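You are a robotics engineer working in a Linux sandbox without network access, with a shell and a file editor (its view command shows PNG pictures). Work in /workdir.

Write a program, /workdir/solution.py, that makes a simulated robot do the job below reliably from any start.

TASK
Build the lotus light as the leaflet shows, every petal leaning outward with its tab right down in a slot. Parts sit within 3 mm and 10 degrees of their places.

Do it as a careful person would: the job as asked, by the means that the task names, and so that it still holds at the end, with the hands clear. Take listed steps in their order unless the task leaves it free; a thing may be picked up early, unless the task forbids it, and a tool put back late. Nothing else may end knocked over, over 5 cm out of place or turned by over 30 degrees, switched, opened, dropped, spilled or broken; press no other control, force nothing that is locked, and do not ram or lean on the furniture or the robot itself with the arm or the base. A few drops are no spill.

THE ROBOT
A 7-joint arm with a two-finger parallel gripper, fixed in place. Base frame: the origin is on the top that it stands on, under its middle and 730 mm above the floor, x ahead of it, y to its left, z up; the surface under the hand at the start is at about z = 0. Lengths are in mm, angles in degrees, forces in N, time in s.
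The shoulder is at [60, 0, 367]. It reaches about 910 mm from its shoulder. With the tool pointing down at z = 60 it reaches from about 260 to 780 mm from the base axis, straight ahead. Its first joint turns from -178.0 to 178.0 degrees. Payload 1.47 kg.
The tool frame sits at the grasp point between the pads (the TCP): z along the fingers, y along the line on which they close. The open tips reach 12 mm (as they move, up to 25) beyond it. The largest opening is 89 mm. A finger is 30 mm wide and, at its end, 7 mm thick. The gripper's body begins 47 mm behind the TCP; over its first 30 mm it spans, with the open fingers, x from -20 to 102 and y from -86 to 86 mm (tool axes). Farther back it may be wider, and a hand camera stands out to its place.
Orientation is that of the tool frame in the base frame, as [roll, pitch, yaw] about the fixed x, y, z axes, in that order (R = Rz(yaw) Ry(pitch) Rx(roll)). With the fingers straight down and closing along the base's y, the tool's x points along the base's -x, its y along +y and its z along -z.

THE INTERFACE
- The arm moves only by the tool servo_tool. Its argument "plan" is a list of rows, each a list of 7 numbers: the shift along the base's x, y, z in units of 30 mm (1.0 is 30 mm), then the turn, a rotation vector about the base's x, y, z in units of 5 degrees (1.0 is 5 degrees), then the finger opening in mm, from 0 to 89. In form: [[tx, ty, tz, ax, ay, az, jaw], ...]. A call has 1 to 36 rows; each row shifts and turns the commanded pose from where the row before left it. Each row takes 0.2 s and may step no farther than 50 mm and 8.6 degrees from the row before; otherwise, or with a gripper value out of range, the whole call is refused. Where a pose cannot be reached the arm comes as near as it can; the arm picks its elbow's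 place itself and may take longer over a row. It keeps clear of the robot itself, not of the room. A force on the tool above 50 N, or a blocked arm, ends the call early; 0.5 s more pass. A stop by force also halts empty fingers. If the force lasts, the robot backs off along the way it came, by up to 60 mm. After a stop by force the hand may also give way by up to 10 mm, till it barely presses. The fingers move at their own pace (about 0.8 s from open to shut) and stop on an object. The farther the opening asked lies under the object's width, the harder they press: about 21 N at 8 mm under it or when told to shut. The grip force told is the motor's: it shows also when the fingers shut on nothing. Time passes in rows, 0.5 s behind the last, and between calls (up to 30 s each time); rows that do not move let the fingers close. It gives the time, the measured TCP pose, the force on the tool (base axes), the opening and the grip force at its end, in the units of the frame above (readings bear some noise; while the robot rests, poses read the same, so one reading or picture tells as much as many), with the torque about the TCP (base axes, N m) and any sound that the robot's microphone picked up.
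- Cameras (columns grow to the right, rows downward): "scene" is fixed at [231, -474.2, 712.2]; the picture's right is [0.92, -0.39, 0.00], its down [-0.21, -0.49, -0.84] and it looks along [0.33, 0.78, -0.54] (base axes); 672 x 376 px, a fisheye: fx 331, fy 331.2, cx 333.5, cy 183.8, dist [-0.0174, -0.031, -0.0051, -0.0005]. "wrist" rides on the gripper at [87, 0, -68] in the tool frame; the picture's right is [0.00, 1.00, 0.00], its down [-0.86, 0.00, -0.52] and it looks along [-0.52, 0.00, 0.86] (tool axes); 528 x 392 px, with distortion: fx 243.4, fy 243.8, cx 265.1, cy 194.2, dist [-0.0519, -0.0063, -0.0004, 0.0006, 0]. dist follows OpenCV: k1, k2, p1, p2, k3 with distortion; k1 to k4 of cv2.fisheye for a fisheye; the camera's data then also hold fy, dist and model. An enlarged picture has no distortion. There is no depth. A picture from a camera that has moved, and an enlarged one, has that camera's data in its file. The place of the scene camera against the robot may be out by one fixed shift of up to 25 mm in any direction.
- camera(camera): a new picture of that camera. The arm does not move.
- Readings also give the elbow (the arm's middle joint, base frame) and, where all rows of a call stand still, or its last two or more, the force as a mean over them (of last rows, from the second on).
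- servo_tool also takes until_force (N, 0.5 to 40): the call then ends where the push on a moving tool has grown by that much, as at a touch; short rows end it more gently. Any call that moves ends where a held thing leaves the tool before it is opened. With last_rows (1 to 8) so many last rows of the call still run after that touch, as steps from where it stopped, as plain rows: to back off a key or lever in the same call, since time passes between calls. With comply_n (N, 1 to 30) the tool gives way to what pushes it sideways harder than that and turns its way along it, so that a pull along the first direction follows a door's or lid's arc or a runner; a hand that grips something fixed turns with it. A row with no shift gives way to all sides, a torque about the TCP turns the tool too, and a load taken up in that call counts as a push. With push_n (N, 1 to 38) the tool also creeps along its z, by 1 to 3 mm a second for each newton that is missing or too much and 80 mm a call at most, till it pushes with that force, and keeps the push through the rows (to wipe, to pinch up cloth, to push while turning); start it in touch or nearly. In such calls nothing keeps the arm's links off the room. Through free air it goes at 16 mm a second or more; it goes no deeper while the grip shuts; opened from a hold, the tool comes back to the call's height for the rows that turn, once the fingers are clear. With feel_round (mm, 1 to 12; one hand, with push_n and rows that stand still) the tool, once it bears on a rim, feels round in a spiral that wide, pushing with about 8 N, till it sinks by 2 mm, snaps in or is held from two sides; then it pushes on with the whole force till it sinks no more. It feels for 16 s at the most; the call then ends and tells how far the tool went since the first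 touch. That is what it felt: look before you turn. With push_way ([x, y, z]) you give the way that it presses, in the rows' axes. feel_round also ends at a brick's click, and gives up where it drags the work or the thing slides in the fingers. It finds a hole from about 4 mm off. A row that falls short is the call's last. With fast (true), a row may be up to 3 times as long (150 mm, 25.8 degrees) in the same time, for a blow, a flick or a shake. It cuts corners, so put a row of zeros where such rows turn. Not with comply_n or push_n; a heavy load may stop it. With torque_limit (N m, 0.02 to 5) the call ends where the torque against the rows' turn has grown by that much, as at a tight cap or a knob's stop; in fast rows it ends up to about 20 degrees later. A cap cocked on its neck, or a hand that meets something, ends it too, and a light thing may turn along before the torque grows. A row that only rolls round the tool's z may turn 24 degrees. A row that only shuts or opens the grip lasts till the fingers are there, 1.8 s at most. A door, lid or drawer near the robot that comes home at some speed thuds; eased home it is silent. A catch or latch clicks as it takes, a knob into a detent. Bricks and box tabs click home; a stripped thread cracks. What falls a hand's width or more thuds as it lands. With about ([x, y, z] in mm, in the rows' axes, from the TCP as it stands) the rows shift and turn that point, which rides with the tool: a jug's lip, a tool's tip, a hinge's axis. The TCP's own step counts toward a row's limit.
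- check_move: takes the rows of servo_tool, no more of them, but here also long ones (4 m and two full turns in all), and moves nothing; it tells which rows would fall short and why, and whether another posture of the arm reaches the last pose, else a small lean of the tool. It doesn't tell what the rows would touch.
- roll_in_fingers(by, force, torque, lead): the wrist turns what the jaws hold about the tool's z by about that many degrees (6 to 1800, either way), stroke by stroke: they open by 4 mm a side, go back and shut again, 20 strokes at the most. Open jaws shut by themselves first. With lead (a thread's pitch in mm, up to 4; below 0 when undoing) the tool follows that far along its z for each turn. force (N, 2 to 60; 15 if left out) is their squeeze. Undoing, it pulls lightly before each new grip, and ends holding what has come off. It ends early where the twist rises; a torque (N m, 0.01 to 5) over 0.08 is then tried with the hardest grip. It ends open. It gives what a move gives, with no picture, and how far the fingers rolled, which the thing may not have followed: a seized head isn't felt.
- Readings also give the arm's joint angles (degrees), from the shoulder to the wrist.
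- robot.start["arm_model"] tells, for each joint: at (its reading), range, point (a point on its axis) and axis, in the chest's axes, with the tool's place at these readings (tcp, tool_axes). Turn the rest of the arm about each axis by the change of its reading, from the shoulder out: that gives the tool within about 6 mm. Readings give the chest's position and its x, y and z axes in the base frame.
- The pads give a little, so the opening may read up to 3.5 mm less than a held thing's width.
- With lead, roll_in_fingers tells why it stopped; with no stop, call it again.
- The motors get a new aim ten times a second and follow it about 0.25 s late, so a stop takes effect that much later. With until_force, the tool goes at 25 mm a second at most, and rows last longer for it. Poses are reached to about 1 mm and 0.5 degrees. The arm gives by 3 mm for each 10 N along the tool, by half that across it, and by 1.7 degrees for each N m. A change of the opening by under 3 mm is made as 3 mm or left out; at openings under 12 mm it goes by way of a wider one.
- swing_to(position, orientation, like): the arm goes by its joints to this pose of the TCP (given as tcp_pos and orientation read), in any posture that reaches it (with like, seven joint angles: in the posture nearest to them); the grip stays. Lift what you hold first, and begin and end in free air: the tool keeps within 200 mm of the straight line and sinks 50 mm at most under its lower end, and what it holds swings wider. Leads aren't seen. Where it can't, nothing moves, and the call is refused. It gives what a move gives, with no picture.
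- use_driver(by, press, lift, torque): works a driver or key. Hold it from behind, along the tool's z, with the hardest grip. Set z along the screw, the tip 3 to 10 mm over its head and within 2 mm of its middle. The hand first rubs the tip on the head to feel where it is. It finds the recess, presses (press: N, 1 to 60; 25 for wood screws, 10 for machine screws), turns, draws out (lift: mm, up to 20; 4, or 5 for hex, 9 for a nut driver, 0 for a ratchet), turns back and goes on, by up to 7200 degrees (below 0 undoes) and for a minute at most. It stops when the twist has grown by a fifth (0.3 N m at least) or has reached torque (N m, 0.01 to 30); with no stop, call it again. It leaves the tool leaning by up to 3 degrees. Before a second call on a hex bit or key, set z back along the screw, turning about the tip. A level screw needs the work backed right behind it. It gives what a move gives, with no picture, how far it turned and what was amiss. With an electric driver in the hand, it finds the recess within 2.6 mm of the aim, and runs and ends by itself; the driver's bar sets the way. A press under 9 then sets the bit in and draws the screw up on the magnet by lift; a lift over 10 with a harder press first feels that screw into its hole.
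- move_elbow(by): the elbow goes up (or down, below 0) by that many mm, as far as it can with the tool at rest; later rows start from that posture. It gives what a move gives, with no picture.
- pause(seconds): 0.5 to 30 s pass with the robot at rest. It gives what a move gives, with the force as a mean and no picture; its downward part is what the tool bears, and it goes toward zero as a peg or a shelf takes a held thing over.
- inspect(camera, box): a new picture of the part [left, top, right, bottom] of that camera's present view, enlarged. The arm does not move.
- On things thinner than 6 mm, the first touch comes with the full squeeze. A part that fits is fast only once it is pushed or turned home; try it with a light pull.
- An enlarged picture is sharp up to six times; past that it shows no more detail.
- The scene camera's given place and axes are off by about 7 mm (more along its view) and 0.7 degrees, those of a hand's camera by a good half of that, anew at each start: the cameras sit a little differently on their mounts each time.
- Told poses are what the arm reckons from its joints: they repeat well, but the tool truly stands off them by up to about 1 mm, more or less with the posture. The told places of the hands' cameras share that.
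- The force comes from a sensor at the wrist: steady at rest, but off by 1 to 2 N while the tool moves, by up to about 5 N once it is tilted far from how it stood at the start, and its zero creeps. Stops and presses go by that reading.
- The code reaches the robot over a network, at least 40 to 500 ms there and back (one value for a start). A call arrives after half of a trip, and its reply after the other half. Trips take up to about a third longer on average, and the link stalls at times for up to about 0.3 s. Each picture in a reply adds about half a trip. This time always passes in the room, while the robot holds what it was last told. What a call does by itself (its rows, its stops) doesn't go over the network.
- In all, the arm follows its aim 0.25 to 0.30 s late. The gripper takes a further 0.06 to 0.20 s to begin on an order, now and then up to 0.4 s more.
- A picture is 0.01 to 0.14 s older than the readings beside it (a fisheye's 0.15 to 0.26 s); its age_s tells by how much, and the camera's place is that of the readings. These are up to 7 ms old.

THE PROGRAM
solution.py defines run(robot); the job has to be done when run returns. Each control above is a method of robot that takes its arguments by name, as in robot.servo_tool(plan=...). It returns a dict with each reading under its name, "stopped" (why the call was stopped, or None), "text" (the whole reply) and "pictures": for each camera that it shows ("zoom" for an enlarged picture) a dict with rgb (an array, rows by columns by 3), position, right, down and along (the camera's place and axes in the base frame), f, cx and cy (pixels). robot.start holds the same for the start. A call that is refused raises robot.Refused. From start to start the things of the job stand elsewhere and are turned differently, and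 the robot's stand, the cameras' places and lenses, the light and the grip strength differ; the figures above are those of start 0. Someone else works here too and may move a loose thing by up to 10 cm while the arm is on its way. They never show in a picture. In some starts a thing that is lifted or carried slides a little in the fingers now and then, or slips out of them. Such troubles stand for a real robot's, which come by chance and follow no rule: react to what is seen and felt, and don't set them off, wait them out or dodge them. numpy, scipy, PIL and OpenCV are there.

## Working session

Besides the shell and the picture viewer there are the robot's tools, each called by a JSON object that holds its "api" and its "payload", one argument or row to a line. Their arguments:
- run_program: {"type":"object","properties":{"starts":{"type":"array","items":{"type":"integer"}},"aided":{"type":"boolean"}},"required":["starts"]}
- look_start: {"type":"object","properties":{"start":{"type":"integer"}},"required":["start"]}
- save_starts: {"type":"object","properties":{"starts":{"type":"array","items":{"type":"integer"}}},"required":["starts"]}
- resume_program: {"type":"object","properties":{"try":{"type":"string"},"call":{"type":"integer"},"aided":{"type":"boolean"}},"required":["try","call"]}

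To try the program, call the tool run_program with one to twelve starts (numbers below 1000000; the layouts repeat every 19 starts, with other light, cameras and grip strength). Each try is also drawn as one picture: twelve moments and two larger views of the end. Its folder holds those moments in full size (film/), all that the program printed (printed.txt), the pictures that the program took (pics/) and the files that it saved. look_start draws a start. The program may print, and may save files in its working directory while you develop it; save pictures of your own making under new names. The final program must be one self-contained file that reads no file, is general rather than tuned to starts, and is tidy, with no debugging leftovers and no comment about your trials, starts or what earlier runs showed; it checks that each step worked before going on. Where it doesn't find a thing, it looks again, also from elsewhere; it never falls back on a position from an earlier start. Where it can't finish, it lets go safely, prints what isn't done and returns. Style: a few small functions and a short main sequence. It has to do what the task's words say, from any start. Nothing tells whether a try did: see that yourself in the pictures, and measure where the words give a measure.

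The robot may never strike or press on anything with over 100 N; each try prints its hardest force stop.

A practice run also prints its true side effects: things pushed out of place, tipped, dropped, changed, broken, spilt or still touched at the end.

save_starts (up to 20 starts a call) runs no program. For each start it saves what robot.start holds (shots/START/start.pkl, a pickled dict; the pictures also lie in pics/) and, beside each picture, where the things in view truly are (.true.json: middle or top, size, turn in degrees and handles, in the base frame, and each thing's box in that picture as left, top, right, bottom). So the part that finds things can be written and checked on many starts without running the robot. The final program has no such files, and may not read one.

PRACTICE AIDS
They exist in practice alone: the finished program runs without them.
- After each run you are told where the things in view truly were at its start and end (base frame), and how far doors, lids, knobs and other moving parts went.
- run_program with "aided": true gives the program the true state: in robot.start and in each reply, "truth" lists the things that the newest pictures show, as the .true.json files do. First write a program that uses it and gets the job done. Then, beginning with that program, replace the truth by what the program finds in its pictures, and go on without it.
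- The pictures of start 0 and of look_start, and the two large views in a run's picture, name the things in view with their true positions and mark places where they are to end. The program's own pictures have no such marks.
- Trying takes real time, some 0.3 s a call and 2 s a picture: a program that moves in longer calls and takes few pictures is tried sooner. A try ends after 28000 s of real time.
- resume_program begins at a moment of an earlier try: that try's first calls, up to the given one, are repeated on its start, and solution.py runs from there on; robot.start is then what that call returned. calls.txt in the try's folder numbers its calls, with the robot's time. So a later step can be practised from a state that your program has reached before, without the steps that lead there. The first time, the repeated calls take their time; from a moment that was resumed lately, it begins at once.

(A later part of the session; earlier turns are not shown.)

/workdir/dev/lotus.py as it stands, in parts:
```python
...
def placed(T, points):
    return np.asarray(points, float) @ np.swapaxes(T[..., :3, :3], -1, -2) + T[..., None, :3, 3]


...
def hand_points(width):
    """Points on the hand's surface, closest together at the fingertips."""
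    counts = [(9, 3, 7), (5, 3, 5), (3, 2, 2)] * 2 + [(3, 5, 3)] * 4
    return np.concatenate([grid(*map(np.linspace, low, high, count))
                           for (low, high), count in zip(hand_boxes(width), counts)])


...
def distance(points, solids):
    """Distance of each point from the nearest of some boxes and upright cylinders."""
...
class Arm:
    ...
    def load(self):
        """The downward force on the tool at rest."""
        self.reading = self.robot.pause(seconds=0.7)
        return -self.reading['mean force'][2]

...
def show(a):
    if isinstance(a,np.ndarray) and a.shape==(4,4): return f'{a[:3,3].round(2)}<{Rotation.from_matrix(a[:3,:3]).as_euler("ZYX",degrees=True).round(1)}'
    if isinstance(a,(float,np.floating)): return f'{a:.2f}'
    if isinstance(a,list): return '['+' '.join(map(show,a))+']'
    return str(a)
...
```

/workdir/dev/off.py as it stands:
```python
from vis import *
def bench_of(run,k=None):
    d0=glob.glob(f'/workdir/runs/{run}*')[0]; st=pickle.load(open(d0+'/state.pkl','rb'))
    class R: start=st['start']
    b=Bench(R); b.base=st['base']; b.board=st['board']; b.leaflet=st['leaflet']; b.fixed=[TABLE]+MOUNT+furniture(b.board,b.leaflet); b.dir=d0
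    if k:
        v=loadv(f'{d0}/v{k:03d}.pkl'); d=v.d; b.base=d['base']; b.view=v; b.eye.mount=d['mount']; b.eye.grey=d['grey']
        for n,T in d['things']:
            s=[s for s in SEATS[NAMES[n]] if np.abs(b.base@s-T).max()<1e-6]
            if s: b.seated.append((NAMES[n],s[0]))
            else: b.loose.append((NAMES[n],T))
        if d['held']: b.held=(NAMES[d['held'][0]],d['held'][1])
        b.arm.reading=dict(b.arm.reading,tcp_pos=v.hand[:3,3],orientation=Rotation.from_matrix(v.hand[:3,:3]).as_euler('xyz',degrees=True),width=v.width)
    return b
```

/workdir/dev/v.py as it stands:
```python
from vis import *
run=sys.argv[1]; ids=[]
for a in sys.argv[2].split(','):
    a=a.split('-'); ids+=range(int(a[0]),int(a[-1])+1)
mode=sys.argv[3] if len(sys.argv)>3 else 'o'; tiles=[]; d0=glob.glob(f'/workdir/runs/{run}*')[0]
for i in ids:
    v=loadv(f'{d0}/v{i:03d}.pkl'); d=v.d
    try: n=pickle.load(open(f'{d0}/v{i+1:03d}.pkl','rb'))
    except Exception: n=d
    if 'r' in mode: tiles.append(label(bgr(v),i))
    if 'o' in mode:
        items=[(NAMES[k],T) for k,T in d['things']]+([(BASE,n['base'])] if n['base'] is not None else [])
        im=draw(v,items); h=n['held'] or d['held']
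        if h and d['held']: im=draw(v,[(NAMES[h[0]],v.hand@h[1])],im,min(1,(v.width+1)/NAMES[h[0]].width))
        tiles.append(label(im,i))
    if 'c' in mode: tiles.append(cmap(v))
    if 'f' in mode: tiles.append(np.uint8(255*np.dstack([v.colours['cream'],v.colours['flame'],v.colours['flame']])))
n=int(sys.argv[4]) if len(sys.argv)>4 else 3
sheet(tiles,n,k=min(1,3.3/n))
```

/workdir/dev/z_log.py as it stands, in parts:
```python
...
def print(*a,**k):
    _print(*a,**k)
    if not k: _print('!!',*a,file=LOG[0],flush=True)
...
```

View /tmp/m1.png

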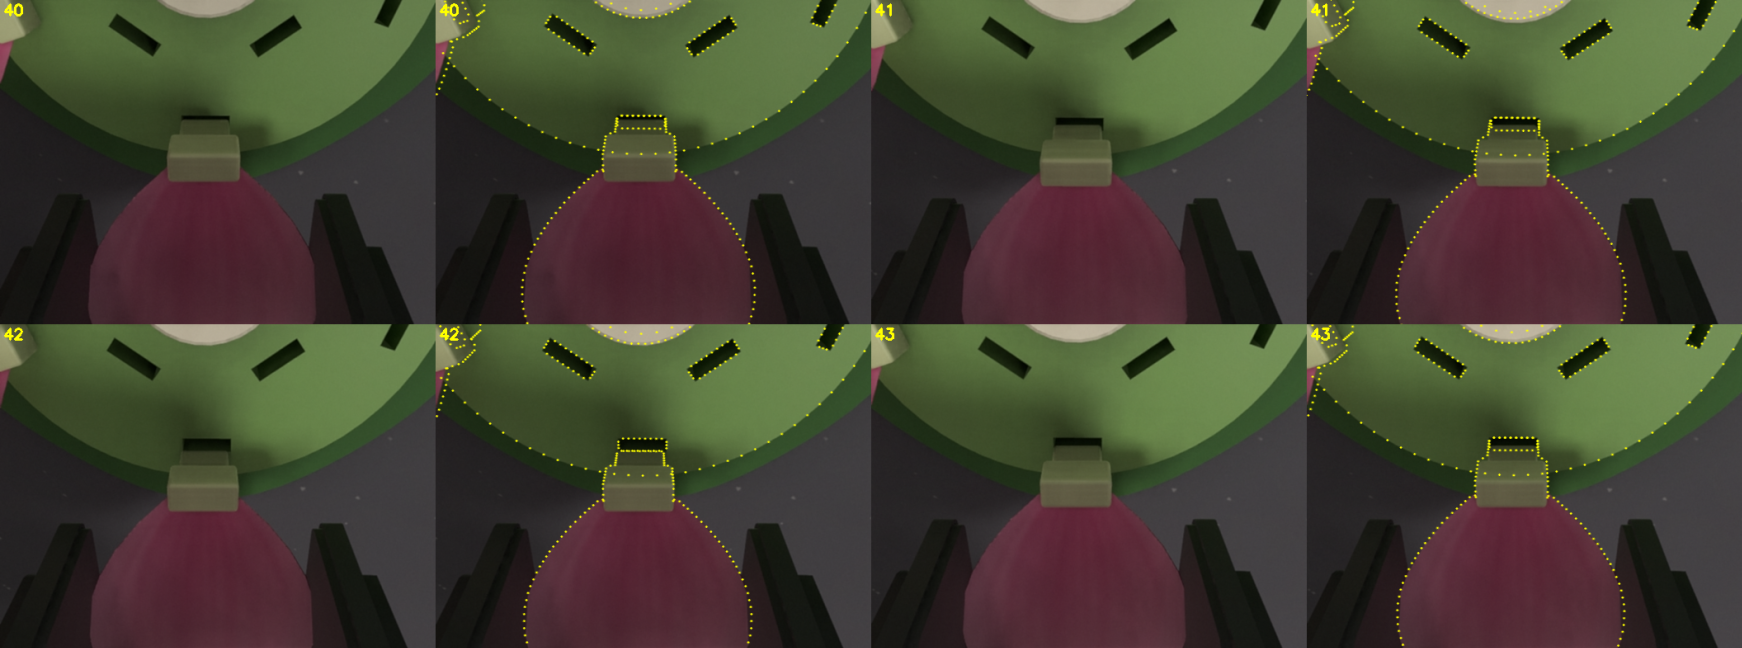

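```bash
cd /workdir; sed -n '/photo 178/,$p' runs/027_start0/log.txt | head -36 | cut -c1-170; for s in 9 15 0; do grep "foot" runs/027_start$s/log.txt | tr -d '[]' | tr '<' ' ' | awk '$4<-1.5 {printf "(%s %s p%s) ",$2,$3,$6}'; echo; done;  python dev/v.py 027_start0 179-182 ro 4
```

```text
photo 178 903.70 [272.  -36.3  79.7]<[ -35.1   19.1 -179.2]
  held [-0.66  0.01  0.26]<[0.3 1.6 0. ] 0.72 34.00 3.40
  base [ 0.22 -0.13 -0.02]<[-0.  0. -0.] 0.96
  foot [-1.67 -0.5  -4.06]<[0.4 1.5 0.2] [0.40 -1.10 0.20]
  move 905.90 short by [-0.76 -0.26  1.71] stopped in row 4: the force on the tool changed by as much as was aske []
  home [0.36 0.66 0.19]<[-0.1  0.1  0. ] [0.50 -1.40 0.10] 34.00 3.70
photo 179 908.80 [270.8 -36.8 109.9]<[ -35.5   20.4 -179. ]
  base [-0.63  0.36  0.09]<[0.5 0.  0. ] 0.39
!! Looking again: the white petal does not sit right.
photo 180 913.00 [371.9   6.9 328.4]<[ 34.6  14.9 180. ]
photo 181 915.00 [289.6  50.1 327.7]<[ 89.6  15.  179.8]
photo 182 918.10 [341.9 -88.2 337.5]<[144.2 -15.1 179.9]
  board [ 1.56 -1.02 -0.  ]<[ 0. -0. -0.]
  base [-0.07  1.72 -0.15]<[-1.1  0.   0. ] 0.43
photo 183 921.50 [ 396.5 -272.9  328.4]<[ 34.3  15.  180. ]
photo 184 923.60 [ 315.7 -229.   328.2]<[ 89.3  15.  180. ]
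photo 185 930.80 [ 233.2 -270.7  328. ]<[144.   15.1 179.9]
  board [ 4.07 -0.31 -0.  ]<[ 0.2 -0.   0. ]
survey [ 314.35 -328.45   25.  ] []
photo 186 935.80 [ 447.3 -213.   328.1]<[  34.5   14.8 -179.9]
photo 187 938.10 [ 366.1 -169.6  328.6]<[ 89.7  15.3 179.9]
photo 188 941.80 [ 283.4 -211.3  328. ]<[144.4  15.  180. ]
  board [ 0.36  1.21 -0.  ]<[-0.1 -0.   0. ]
survey [ 364.85 -269.32   25.  ] []
photo 189 944.80 [ 444.1 -432.1  328.6]<[ 34.1  15.1 179.9]
photo 190 947.20 [ 362.6 -388.2  328. ]<[ 89.1  15.1 180. ]
photo 191 953.80 [ 281.  -430.6  328.7]<[ 144.2   15.2 -179.9]
  board [ 2.62 -0.59 -0.  ]<[ 0. -0.  0.]
detect white petal [ 369.76 -613.19   69.  ] [ 394.56 -634.72   55.02]<[-138.8  -81.5   89.8] [0.12 0.11 0.13] 0.17
detect white petal [ 397.76 -613.19   69.  ] [ 368.73 -630.08   61.15]<[ -24.7  -48.7 -138.5] [0.11 0.12 0.12] 0.18
detect white petal [ 313.76 -620.19   69.  ] [ 332.33 -617.03   97.31]<[176.6 -37.8 165.6] [0.14 0.10 0.10] 0.15
detect white petal [ 250.76 -620.19   69.  ] [ 212.29 -620.82   88.05]<[ 71.8 -69.6 144.4] [0.09 0.11 0.11] 0.15
detect white petal [ 418.76 -620.19   54.  ] [ 462.31 -660.82   45.52]<[ 144.1  -45.3 -170.2] [0.14 0.14 0.11] 0.16
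detect white petal [ 327.76 -620.19   54.  ] [ 345.9  -664.32   29.52]<[160.1 -59.6 170.8] [0.18 0.14 0.09] 0.17
detect white petal [ 432.76 -620.19   69.  ] [ 401.43 -636.07   69.65]<[ 35.9 -59.6 167. ] [0.10 0.08 0.09] 0.13
detect white petal [ 383.76 -620.19   54.  ] [ 347.77 -664.99   37.17]<[-46.8  61.2 -84.6] [0.14 0.14 0.14] 0.17
(-0.28 -0.36 p0.1) (-0.94 0.14 p2.1) (-0.94 -0.24 p1.6) (-0.72 -0.21 p0.8) (-1.41 -0.17 p1.9) (-1.11 0.06 p1.6) (-0.31 0.13 p0.4) (-0.47 -0.87 p1.2) (-0.83 -0.2 p1.1) (-0.53 0.45 p1.3) (-1.32 -0.22 p2.3) 
(0.29 0.16 p-0.2) (-0.4 -0.13 p0.8) (-1.72 0.07 p1.5) (-0.91 0.17 p1.6) (-1.43 0.45 p1.8) (-2.02 0.4 p2.5) (-0.07 0.33 p0.5) (0.29 0.28 p1.1) (-0.12 -1.1 p0.6) (-0.54 0.21 p0.8) (-1.05 -0.4 p1.4) 
(0.31 0.6 p0.3) (-0.92 0.34 p0.6) (-1.69 0.38 p1.5) (-1.04 0.16 p1.5) (-1.01 0.61 p1.1) (-1.77 0.16 p2.5) (-0.56 -0.3 p1.5) (0.14 -0.48 p0.4) (-0.34 0.15 p0.9) (-0.09 0.45 p0.4) (-1.67 -0.5 p1.5) 
```

View /tmp/m1.png

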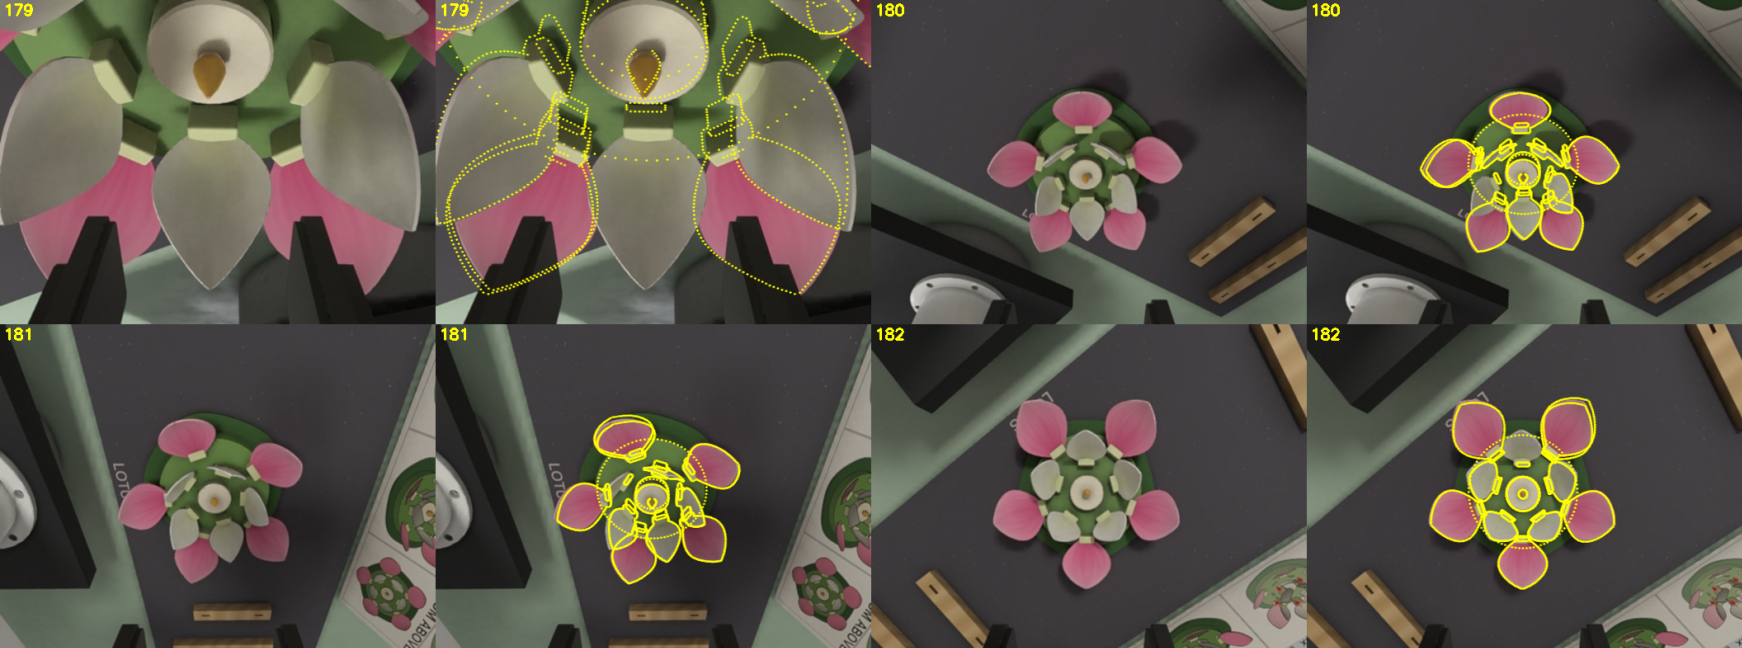

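```bash
cd /workdir/dev; cat > t19.py <<'E'
from off import *
run=sys.argv[1]; b=bench_of(run); print('leaflet',show(b.leaflet),show(b.board))
L=[b.fixed[-1]]
for f in sorted(glob.glob(b.dir+'/v*.pkl')):
    d=pickle.load(open(f,'rb')); g=distance(placed(d['hand'],hand_points(d['width'])),L).min()
    if g<40: print(f[-8:-4],d['t'],show(d['hand']),round(g))
E
python t19.py 027_start15; grep "SWING True\|short by" ../runs/027_start15/log.txt | grep -v "force on" | cut -c1-200; grep -c "SWING False" ../runs/027_start15/log.txt; ls ../runs/027_start15/film
```

```text
leaflet [498.78 -86.86   0.  ]<[-1.1  0.   0. ] [323.92 -99.38   0.  ]<[ 0.1 -0.   0. ]
v114 637.2 [429.5  62.2  79.2]<[101.5 -58.2 179.9] 37
  move 295.00 short by [ 53.6  -16.76   0.67]  [out of reach, approached as far as the arm can: row 20 (row 20: the arm would meet the robot's body; short by 18.0 mm and 3.0 degrees)]
  move 301.40 short by [32.77 -9.1   0.81]  []
  move 302.20 short by [18.96 -5.66  0.7 ]  []
  move 448.30 short by [-0.15  0.17 -0.46] stopped in row 1: the held thing left the tool; the commanded pose is  []
  move 536.20 short by [-0.04  0.49 -0.11] stopped in row 1: the held thing left the tool; the commanded pose is  []
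  move 595.70 short by [ 170.58 -128.17   42.5 ] stopped in row 21: the arm was blocked (arm near the robot's body); th []
21
00_0s.png
01_28s.png
02_62s.png
03_105s.png
04_137s.png
05_173s.png
06_216s.png
07_267s.png
08_336s.png
09_472s.png
10_581s.png
11_693s.png
```

```bash
cd /workdir/runs/027_start15; python - <<'E'
import cv2,numpy as np,pickle
ims=[cv2.imread('film/'+f) for f in ('00_0s.png','01_28s.png','02_62s.png')]
print(ims[0].shape)
d=cv2.absdiff(ims[0],ims[1]); d2=cv2.absdiff(ims[1],ims[2])
cv2.imwrite('/tmp/m1.png',np.vstack([np.hstack([ims[0],ims[1]]),np.hstack([d*3,d2*3])]))
s=pickle.load(open('state.pkl','rb'))['start']; print(s['tcp_pos'],s['orientation'],s['joint angles'])
E
head -12 log.txt | cut -c1-200; head -24 calls.txt | tr '\n' ';'
```

```text
(400, 640, 3)
[220.1, -408.4, 307.7] [180.0, 0.0, -180.0] [-70.9, -4.6, 2.3, 125.4, 0.2, 59.3, 111.3]
photo 1 4.40 [ 272.9 -304.   448.5]<[-54.8 -10.  179.8]
photo 2 7.90 [430.9   0.  448.9]<[  0.4  -9.9 179.7]
photo 3 10.70 [273.6 303.6 447.9]<[ 54.7  -9.9 180. ]
  board [ 7.31  0.06 -0.  ]<[ 0.2 -0.  -0. ]
photo 4 14.10 [306.2 -86.9 200.3]<[ 22.3  12.2 180. ]
photo 5 19.10 [291.1 -79.4 200.2]<[ 97.4  12.1 179.9]
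photo 6 23.70 [ 283.8 -104.3  200.5]<[-132.6   11.9 -179.9]
photo 7 28.00 [ 301.6 -105.2  201.1]<[-57.7  12.1 180. ]
photo 8 32.40 [ 344.  -132.9  188.8]<[142.5 -14.2 179.8]
photo 9 39.40 [356.7 -91.4 189.6]<[-177.8  -13.9  180. ]
  board [-0.3  -0.06  0.  ]<[-0.1 -0.   0. ]
base [288.97 -99.81  27.61]<[0.1 0.  0. ] board [323.92 -99.38   0.  ]<[ 0.1 -0.   0. ] leaflet [174.87  12.32  -0.  ]<[-1.2  0.  -0. ] mount [   0.5   -36.11 -109.89]<[-0.3  0.2 -0. ] grey [0.09 0.02
1 1.4 s servo_tool;2 4.4 s swing_to;3 4.4 s inspect;4 6.6 s swing_to;5 7.9 s swing_to;6 8.0 s inspect;7 10.7 s swing_to;8 10.8 s inspect;9 14.1 s swing_to;10 14.2 s inspect;11 19.1 s swing_to;12 19.2 s inspect;13 21.5 s swing_to;14 23.7 s swing_to;15 23.8 s inspect;16 28.0 s swing_to;17 28.0 s inspect;18 32.4 s swing_to;19 32.5 s inspect;20 39.4 s swing_to;21 39.5 s inspect;22 44.7 s swing_to;23 44.8 s inspect;24 46.9 s swing_to;
```

View /tmp/m1.png

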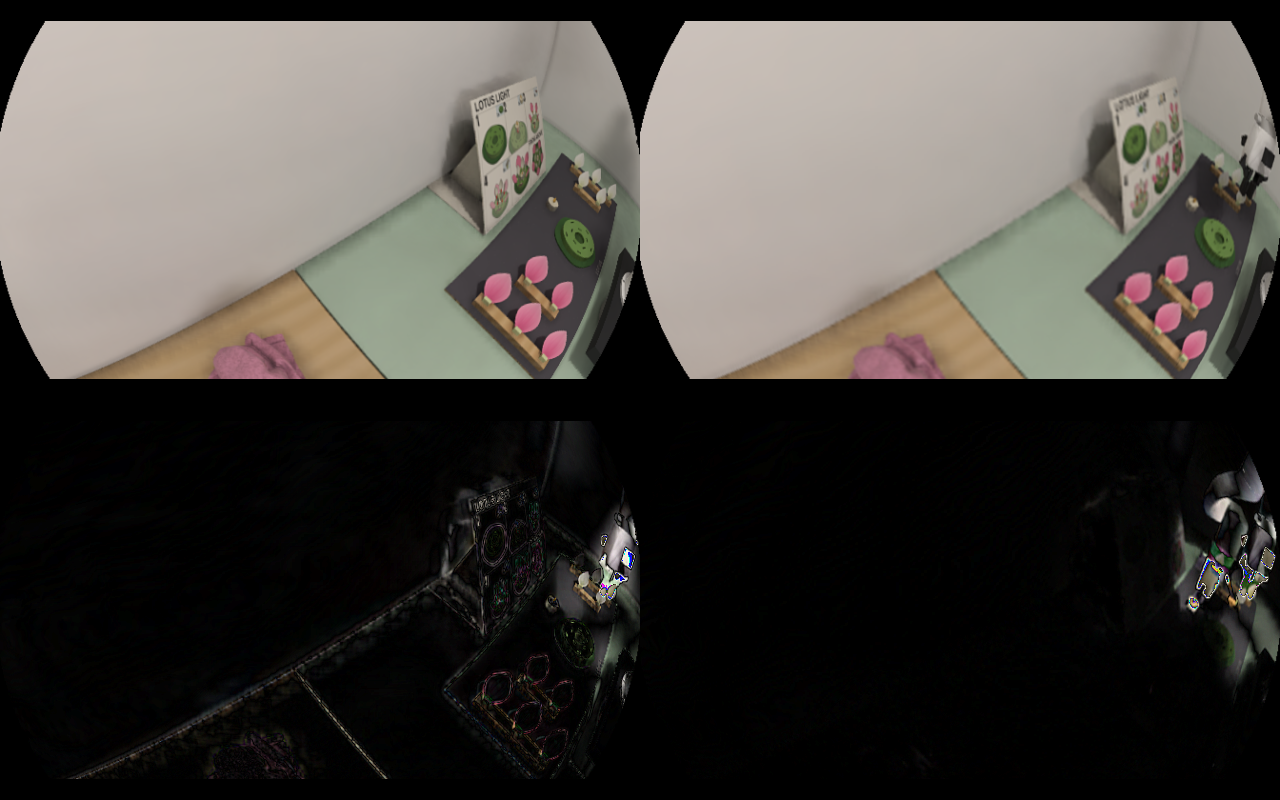

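```bash
cd /workdir/runs; grep -B3 -A4 "blocked\|would meet" 027_start*/log.txt | grep -v "detect\|held \|grip " | cut -c1-230; grep -h "SWING False" 027_start9/log.txt | cut -c1-110
```

```text
027_start15/log.txt-photo 58 288.80 [403.5 249.8 189.7]<[ 90.4  -2.5 179.9]
027_start15/log.txt-SWING False [  55.  -40.  -64.  159.  133.  -52. -150.] [ 91.   6. -55. 138.  12.  37. -64.] [ 91.   6. -55. 138.  12.  37. -64.] None
027_start15/log.txt:  move 295.00 short by [ 53.6  -16.76   0.67]  [out of reach, approached as far as the arm can: row 20 (row 20: the arm would meet the robot's body; short by 18.0 mm and 3.0 degrees)]
027_start15/log.txt-place pink petal 0.91 True None
027_start15/log.txt-SWING False [103.  14. -74. 141. -25.  49. 126.] [ 106.   69. -119.  174.   65.   65.  -73.] [ 106.   69. -119.  174.   65.   65.  -73.] None
027_start15/log.txt-  move 301.40 short by [32.77 -9.1   0.81]  []
027_start15/log.txt-  move 302.20 short by [18.96 -5.66  0.7 ]  []
--
027_start15/log.txt-SWING False [  70.  -22.  -80.  147.  154.  -46. -132.] [-66. -55.  53. 170.  45.  67. -20.] [-66. -55.  53. 170.  45.  67. -20.] None
027_start15/log.txt-  reach False [-66. -55.  53. 170.  45.  67. -20.]
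027_start15/log.txt-SWING False [-116.  -25.   79.  148. -147.  -48.  153.] [-66. -55.  53. 170.  45.  67. -20.] [-66. -55.  53. 170.  45.  67. -20.] None
027_start15/log.txt:  move 595.70 short by [ 170.58 -128.17   42.5 ] stopped in row 21: the arm was blocked (arm near the robot's body); th []
027_start15/log.txt:SWING False [ -4. -10.   0. 135.  91. -36. -58.] [-96. -38.  96. 160.  58.  -6. -19.] [-96. -38.  96. 160.  58.  -6. -19.] stopped in row 21: the arm was blocked (arm near the robot's body); the commanded pose 
027_start15/log.txt-SWING False [ -4. -10.   0. 135.  91. -36. -58.] [-81. -38.  63. 146.  65.  -2. -15.] [-81. -38.  63. 146.  65.  -2. -15.] None
027_start15/log.txt-SWING False [ 80. -56. -76. 153. 125. -67. -96.] [-81. -38.  63. 146.  65.  -2. -15.] [-81. -38.  63. 146.  65.  -2. -15.] None
027_start15/log.txt-SWING False [ 80. -56. -76. 153. 125. -67. -96.] [-68. -57.  55. 170.  47.  69. -22.] [-68. -57.  55. 170.  47.  69. -22.] None
027_start15/log.txt-  reach False [-68. -57.  55. 170.  47.  69. -22.]
--
027_start9/log.txt-photo 15 96.30 [ 435.9 -123.3  190.6]<[ 32.1   0.  179.9]
027_start9/log.txt-SWING False [ 72. -19. -85. 143. 152. -42.  87.] [ 28.  -1. -47. 143.  -2.  38. -49.] [ 28.  -1. -47. 143.  -2.  38. -49.] None
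027_start9/log.txt:  move 107.60 short by [ 26.39 -33.3    0.1 ]  [out of reach, approached as far as the arm can: row 3 (row 3: the arm would meet the robot's body; short by 6.0 mm and 2.0 degrees)]
027_start9/log.txt-SWING False [-122.  -19.   85.  143. -150.  -42.   18.] [-82. -50.  65. 165.  60.  50. 175.] [-82. -50.  65. 165.  60.  50. 175.] None
027_start9/log.txt-  move 119.80 short by [ 15.1  -19.72   0.32]  []
027_start9/log.txt-SWING False [-122.  -19.   85.  143. -150.  -42.   18.] [ -13.  -32.  -13.  169.   -9.   42. -119.] [ -13.  -32.  -13.  169.   -9.   42. -119.] None
027_start9/log.txt-  reach True [ -13.  -32.  -13.  169.   -9.   42. -119.]
--
027_start9/log.txt-photo 113 734.70 [ 402.9 -444.4  189.9]<[ 90.5   2.8 179.8]
027_start9/log.txt-SWING False [  66.  -21.  -75.  149.  154.  -45. -132.] [ -51.   25.   -1.  108.   -2.   45. -141.] [ -51.   25.   -1.  108.   -2.   45. -141.] None
027_start9/log.txt:  move 742.50 short by [ 16.44 -20.25   1.44]  [out of reach, approached as far as the arm can: row 29 (row 29: the arm would meet the robot's body; short by 26.0 mm and 5.0 degrees)]
027_start9/log.txt-SWING False [-111.  -25.   76.  150. -148.  -47.  153.] [-65. -53.  51. 171.  45.  59. -22.] [-65. -53.  51. 171.  45.  59. -22.] None
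027_start9/log.txt:  move 747.50 short by [ 184.41 -148.38   43.17]  [out of reach, approached as far as the arm can: row 18 (row 18: the arm would meet the robot's body; short by 18.0 mm and 4.0 degrees)]
027_start9/log.txt-SWING False [ -6. -10.   0. 135.  83. -37. -50.] [-97. -37.  94. 162.  40. -10.  -4.] [-97. -37.  94. 162.  40. -10.  -4.] None
027_start9/log.txt-  move 752.40 short by [110.36 -89.45  25.71]  []
027_start9/log.txt-place white petal 5.02 True None
027_start9/log.txt-SWING False [-31.   6.  61. 139. -41.  57. 138.] [-100.  -28.   85.  141.   49.  -18.    5.] [-100.  -28.   85.  141.   49.  -18.    5.] None
SWING False [ -49.   -3.    6.  145. -160.  -39. -105.] [  4.  -5.  -7. 147. 160. -38.  97.] [  4.  -5.  -7. 1
SWING False [ 72. -19. -85. 143. 152. -42.  87.] [ 28.  -1. -47. 143.  -2.  38. -49.] [ 28.  -1. -47. 143.  -2
SWING False [-122.  -19.   85.  143. -150.  -42.   18.] [-82. -50.  65. 165.  60.  50. 175.] [-82. -50.  65. 1
SWING False [-122.  -19.   85.  143. -150.  -42.   18.] [ -13.  -32.  -13.  169.   -9.   42. -119.] [ -13.  -3
SWING False [-60.  19.  62. 132. 153. -47. -15.] [  9. -30.  -0. 135.   1. -43.  34.] [  9. -30.  -0. 135.   1
SWING False [  55.  -40.  -65.  159.  133.  -53. -150.] [ 89.   6. -54. 139.  11.  37. -63.] [ 89.   6. -54. 1
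SWING False [  55.  -40.  -65.  159.  133.  -53. -150.] [ 106.   74. -125.  176.   53.   76.  -71.] [ 106.   7
SWING False [ 98.  10. -69. 141. -30.  50. 129.] [ 106.   74. -125.  176.   53.   76.  -71.] [ 106.   74. -125
SWING False [-100.  -22.   56.  155. -152.  -41.  111.] [ 37.  15.   2. 132. -48.  73. 150.] [ 37.  15.   2. 1
SWING False [-100.  -22.   56.  155. -152.  -41.  111.] [  1. -63. -44. 178. -43.  64.  -1.] [  1. -63. -44. 1
SWING False [-78.  20.  69. 133. 153. -47.   9.] [ -86.   15.   16.  122.   -2.   50. -159.] [ -86.   15.   16
SWING False [-118.  -11.   89.  144. -153.  -41. -123.] [ -66.   17.    6.  120.   -4.   40. -147.] [ -66.   1
SWING False [-120.  -21.   75.  148. -151.  -42.   75.] [ -64.   11.   14.  128.   -2.   43. -139.] [ -64.   1
SWING False [-120.  -21.   75.  148. -151.  -42.   75.] [-10. -41. -28. 173. -26.  48. -50.] [-10. -41. -28. 1
SWING False [  66.  -21.  -75.  149.  154.  -45. -132.] [ -51.   25.   -1.  108.   -2.   45. -141.] [ -51.   2
SWING False [-111.  -25.   76.  150. -148.  -47.  153.] [-65. -53.  51. 171.  45.  59. -22.] [-65. -53.  51. 1
SWING False [ -6. -10.   0. 135.  83. -37. -50.] [-97. -37.  94. 162.  40. -10.  -4.] [-97. -37.  94. 162.  40
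SWING False [-31.   6.  61. 139. -41.  57. 138.] [-100.  -28.   85.  141.   49.  -18.    5.] [-100.  -28.   85
SWING False [ -78.    5.   75.  143.   34.   49. -129.] [-67. -62.  86. 130.  36.  65.  74.] [-67. -62.  86. 1
SWING False [ -11.  -30.    0.  135. -141.  -57.   39.] [ -13.  -30.   -2.  135.   -2.   50. -108.] [ -13.  -3
SWING False [ -11.  -30.    0.  135. -141.  -57.   39.] [ 39. -70. -25. 160. -12.  50. -86.] [ 39. -70. -25. 1
SWING False [  -3.   29.  -10.  114. -141.  -57.   39.] [ 39. -70. -25. 160. -12.  50. -86.] [ 39. -70. -25. 1
SWING False [  -3.   29.  -10.  114. -141.  -57.   39.] [ 88. -46. -93. 144. -23.  44. -86.] [ 88. -46. -93. 1
```

```bash
cd /workdir; cat dev/z_swing.py; grep -rh "Refused\|refus" runs/0{1,2}*/log.txt runs/0{1,2}*/printed.txt 2>/dev/null | cut -c1-330 | sort | uniq -c | sort -rn | head -8; grep -l "z_swing\|def tryswing" runs/*/solution.py | head; for r in 019 020; do head -30 runs/${r}*/printed.txt | cut -c1-250; done
```

```text
def run(robot):
    bench=Bench(robot); bench.find_workplace(); arm=bench.arm
    def sw(q):
        q=np.array(q,float); target = arm.forward(q[None])[0][0]; t0=arm.reading['t']
        angles = Rotation.from_matrix(target[:3, :3]).as_euler('xyz', degrees=True)
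        try:
            arm.reading = robot.swing_to(position=target[:3, 3].tolist(), orientation=angles.tolist(), like=q.tolist()); arm.aim=target
            DEBUG('EXP ok',q,arm.joints.round(),target[:3,3].round(),round(lean(target)),arm.reading['t']-t0)
        except robot.Refused as e: DEBUG('EXP no',q,target[:3,3].round(),round(lean(target)),str(e)[:300])
    def walk(q,n=24):
        J=np.linspace(arm.joints,q,n+1); T=arm.forward(J)[0]
        rows=[[*((b-a)[:3,3]/30).tolist(),*(rotation_vector(b@inv(a))/5).tolist(),arm.opening] for a,b in zip(T,T[1:])]
        try:
            DEBUG('EXP check',robot.check_move(plan=rows)['text'][:200].replace('\n',' '))
            arm.reading=robot.servo_tool(plan=rows); arm.aim=arm.pose
            DEBUG('EXP walk',np.array(q),arm.joints.round(),(arm.pose-T[-1])[:3,3],arm.reading['stopped'])
        except robot.Refused as e: DEBUG('EXP walk no',str(e)[:300])
    def tests():
        home=[40,-25,0,135,0,70,0]
        for goal in ([40,-10,0,135,-160,-40,0],[40,-10,0,135,160,-40,0],[40,-10,0,135,-90,-20,0],[40,-10,0,135,-120,-20,0],[40,-10,0,135,-90,0,0],[40,-10,0,135,0,-20,0],[40,-10,0,135,-160,30,0]):
            sw(home); sw(goal); sw(home)
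    arm.move(raised(arm.aim,100))
    tests()
    find(bench,LIGHT); thing,grasp=choose(bench,LIGHT); pick(bench,thing,grasp); arm.move(raised(arm.aim,100))
    tests()
    sw([40,-25,0,135,0,70,0]); sw([40,-25,0,135,-70,25,0]); walk([40,-25,0,135,-110,-25,0]); walk([40,-15,0,135,-160,-45,0])
```

```bash
cd /workdir; grep -h "EXP" runs/0[12]*/log.txt | cut -c1-330 | tail -28
```

```text
EXP white IN  [1.04 1.2  1.59]<[ 0.1  0.1 -0.1] -> [ 0.02  0.87 -2.7 ]<[ 0.   1.4 -0.1] piv 1.29 base [0.   0.03] -0.10 34.00 3.80
EXP white IN  [-0.38  0.02  1.98]<[ 0.1  0.  -0.2] -> [-0.28 -0.13 -3.15]<[-0.1  0.3 -0.3] piv 0.26 base [-0.18  0.01] -0.20 34.00 3.60
EXP white IN  [ 0.8  -0.87  1.31]<[ 0.  -0.2 -0.2] -> [ 0.15 -0.78 -2.44]<[-0.   1.1 -0.3] piv 1.26 base [0.08 0.02] 0.10 34.00 3.90
EXP white IN  [-1.19  0.89  1.5 ]<[ 0.1 -0.1  0. ] -> [-0.41  1.08 -2.19]<[ 0.1 -0.7  0. ] piv -0.43 base [0.03 0.17] 0.10 34.00 3.70
EXP white IN  [-0.57  0.31  1.08]<[0.  0.1 0.2] -> [-0.24 -0.06 -2.45]<[-0.   0.2  0.2] piv 0.14 base [-0.06  0.2 ] -0.60 34.00 4.00
EXP white IN  [1.4  0.17 1.18]<[-0.1 -0.  -0. ] -> [ 0.58  0.1  -1.46]<[-0.   1.3  0. ] piv 1.31 base [0.18 0.23] 0.10 34.00 3.90
EXP white IN  [0.57 0.41 1.37]<[-0.1 -0.2 -0.1] -> [ 0.    0.41 -1.66]<[ 0.   0.6 -0.1] piv 0.82 base [-0.14 -0.05] -0.40 34.00 3.40
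EXP white IN  [-0.44  0.2   1.37]<[-0.  -0.1 -0. ] -> [-0.33 -0.05 -2.  ]<[-0.1  0.7 -0.1] piv 0.85 base [0.16 0.16] -0.50 34.00 3.00
EXP sits True
EXP white IN  [-1.94  0.48  2.13]<[0.  1.3 0.2] -> [-0.86  0.6  -3.23]<[-0.3 -0.7  0.1] piv -2.05 base [0.16 0.18] 0.00 33.20 4.30
EXP white IN  [ 0.41 -0.52  1.3 ]<[-0.2 -0.2 -0.3] -> [-0.35 -0.71 -2.16]<[-0.4  0.8 -0.4] piv 1.02 base [-0.47 -0.11] -0.20 33.20 3.90
EXP white IN  [1.17 0.56 3.23]<[ 0.5 -0.4  0.1] -> [-0.38  0.04 -2.06]<[0.1 1.7 0. ] piv 2.11 base [-0.06 -0.11] -0.20 33.20 4.00
EXP white IN  [-1.13 -0.12  1.19]<[-0.5 -0.   0.2] -> [-0.67 -0.08 -2.46]<[-0.5 -0.   0.1] piv -0.03 base [-0.03 -0.21] -0.40 33.20 4.70
EXP white IN  [0.01 0.62 2.01]<[ 0.2 -0.1  0. ] -> [-0.47  0.47 -2.7 ]<[ 0.1  0.5 -0. ] piv 0.65 base [ 0.08 -0.09] -0.10 33.20 4.30
EXP white IN  [ 1.35 -0.63  1.18]<[-0.2 -0.3  0.1] -> [-0.09 -0.08 -2.35]<[-0.2  0.9  0.1] piv 1.20 base [-0.06 -0.32] -0.20 33.20 4.30
EXP white IN  [ 1.49 -0.03  1.78]<[ 0.1 -0.1 -0.2] -> [  9.31   1.6  -15.38]<[  1.  -10.7   1.4] piv -10.62 base [-0.7  -0.43] -0.30 34.40 5.20
EXP white IN  [-1.01  0.48  0.88]<[-0.2  1.6 -0. ] -> [-0.09  0.57 -2.4 ]<[-0.2  0.4 -0.1] piv -1.23 base [-0.18  0.12] -0.40 33.50 2.90
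EXP sits True
EXP white IN  [0.53 0.02 0.96]<[-0.1  0.4 -0.2] -> [-0.16  0.05 -2.02]<[-0.3  2.1 -0.3] piv 1.76 base [0.14 0.08] -0.30 34.00 3.40
EXP white IN  [0.49 0.24 0.75]<[-0.2 -0.1  0.2] -> [-0.33  0.27 -1.64]<[-0.2  0.9  0.2] piv 1.09 base [ 0.12 -0.18] -0.10 34.00 3.90
EXP white IN  [ 1.37 -0.01  1.73]<[-0.   0.   0.2] -> [-0.35 -0.17 -1.74]<[0.  3.3 0.1] piv 3.26 base [-0.05 -0.09] -0.20 34.00 3.60
EXP white IN  [ 2.09 -0.57  1.94]<[ 0.1 -0.1  0. ] -> [ 2.06  0.1  -0.75]<[0.7 0.4 0.4] piv 0.51 base [ 0.03 -0.52] 4.90 34.00 4.00
EXP white IN  [ 0.22 -1.16  1.48]<[-0.3  0.1 -0.3] -> [-1.05 -1.09 -2.27]<[-0.4  1.7 -0.3] piv 1.64 base [ 0.02 -0.18] -0.40 34.00 3.20
EXP white IN  [ 0.84 -0.24  1.69]<[0.2 0.  0.1] -> [-0.64 -0.38 -2.08]<[0.2 1.7 0.1] piv 1.62 base [-0.17  0.26] -0.30 34.00 3.10
EXP white IN  [ 1.99 -0.12  1.55]<[ 0.2 -0.   0.2] -> [-0.35 -0.08 -1.88]<[0.2 2.6 0.1] piv 2.62 base [-0.05  0.14] -0.40 34.00 3.40
EXP white IN  [0.14 0.19 0.9 ]<[ 0.1 -0.4 -0. ] -> [-1.02 -0.27 -2.08]<[-0.   1.3 -0.1] piv 1.71 base [ 0.22 -0.  ] -0.30 34.00 3.70
EXP sits True
EXP nocarry
```

```bash
cd /workdir; grep -h "EXP no \|EXP ok\|EXP walk\|EXP check" runs/0[012]*/log.txt | cut -c1-300 | tail -26
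```

```text
EXP ok [  40.  -10.    0.  135. -160.  -40.    0.] [  43.  -10.   -2.  135. -161.  -40.    1.] [260. 265. 284.] 21 3.10
EXP no [ 40. -25.   0. 135.   0.  70.   0.] [326. 224. 364.] 0 it found no way there; nothing moved
EXP no [ 40. -25.   0. 135.   0.  70.   0.] [326. 224. 364.] 0 it found no way there; nothing moved
EXP no [ 40. -10.   0. 135. 160. -40.   0.] [356. 152. 284.] 21 it found no way there; nothing moved
EXP no [ 40. -25.   0. 135.   0.  70.   0.] [326. 224. 364.] 0 it found no way there; nothing moved
EXP no [ 40. -25.   0. 135.   0.  70.   0.] [326. 224. 364.] 0 it found no way there; nothing moved
EXP ok [ 40. -10.   0. 135. -90. -20.   0.] [ 40. -10.   0. 135. -90. -20.  -1.] [339. 437. 414.] 57 5.30
EXP no [ 40. -25.   0. 135.   0.  70.   0.] [326. 224. 364.] 0 it found no way there; nothing moved
EXP no [ 40. -25.   0. 135.   0.  70.   0.] [326. 224. 364.] 0 it found no way there; nothing moved
EXP ok [  40.  -10.    0.  135. -120.  -20.    0.] [  36.  -10.    4.  136. -117.  -20.   -3.] [318. 393. 350.] 47 2.70
EXP no [ 40. -25.   0. 135.   0.  70.   0.] [326. 224. 364.] 0 it found no way there; nothing moved
EXP no [ 40. -25.   0. 135.   0.  70.   0.] [326. 224. 364.] 0 it found no way there; nothing moved
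EXP ok [ 40. -10.   0. 135. -90.   0.   0.] [ 34. -10.   6. 135. -92.  -1.   2.] [416. 398. 390.] 55 2.60
EXP no [ 40. -25.   0. 135.   0.  70.   0.] [326. 224. 364.] 0 it found no way there; nothing moved
EXP no [ 40. -25.   0. 135.   0.  70.   0.] [326. 224. 364.] 0 it found no way there; nothing moved
EXP ok [ 40. -10.   0. 135.   0. -20.   0.] [ 40. -10.  -0. 135.  -2. -20.   2.] [507. 376. 541.] 75 4.60
EXP ok [ 40. -25.   0. 135.   0.  70.   0.] [ 39. -25.   1. 135.   0.  70.  -0.] [326. 224. 364.] 0 2.80
EXP ok [ 40. -25.   0. 135.   0.  70.   0.] [ 39. -25.   1. 135.   0.  70.  -0.] [326. 224. 364.] 0 1.20
EXP ok [  40.  -10.    0.  135. -160.   30.    0.] [  42.  -10.   -1.  135. -159.   30.   -1.] [504. 347. 432.] 84 4.70
EXP ok [ 40. -25.   0. 135.   0.  70.   0.] [ 40. -25.   0. 135.   0.  70.  -0.] [326. 224. 364.] 0 4.80
EXP ok [ 40. -25.   0. 135.   0.  70.   0.] [ 40. -25.   0. 135.   0.  70.  -0.] [326. 224. 364.] 0 1.20
EXP ok [ 40. -25.   0. 135. -70.  25.   0.] [ 37. -25.   2. 135. -68.  24.  -1.] [471. 301. 512.] 64 2.40
EXP check every row is in reach
EXP walk [  40  -25    0  135 -110  -25    0] [  40.  -25.   -1.  136. -108.  -25.   -2.] [ 0.5  -0.43  0.06] None
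EXP check every row is in reach
EXP walk [  40  -15    0  135 -160  -45    0] [  30.  -15.    9.  135. -157.  -46.   -3.] [-0.05  0.89  0.67] None
```

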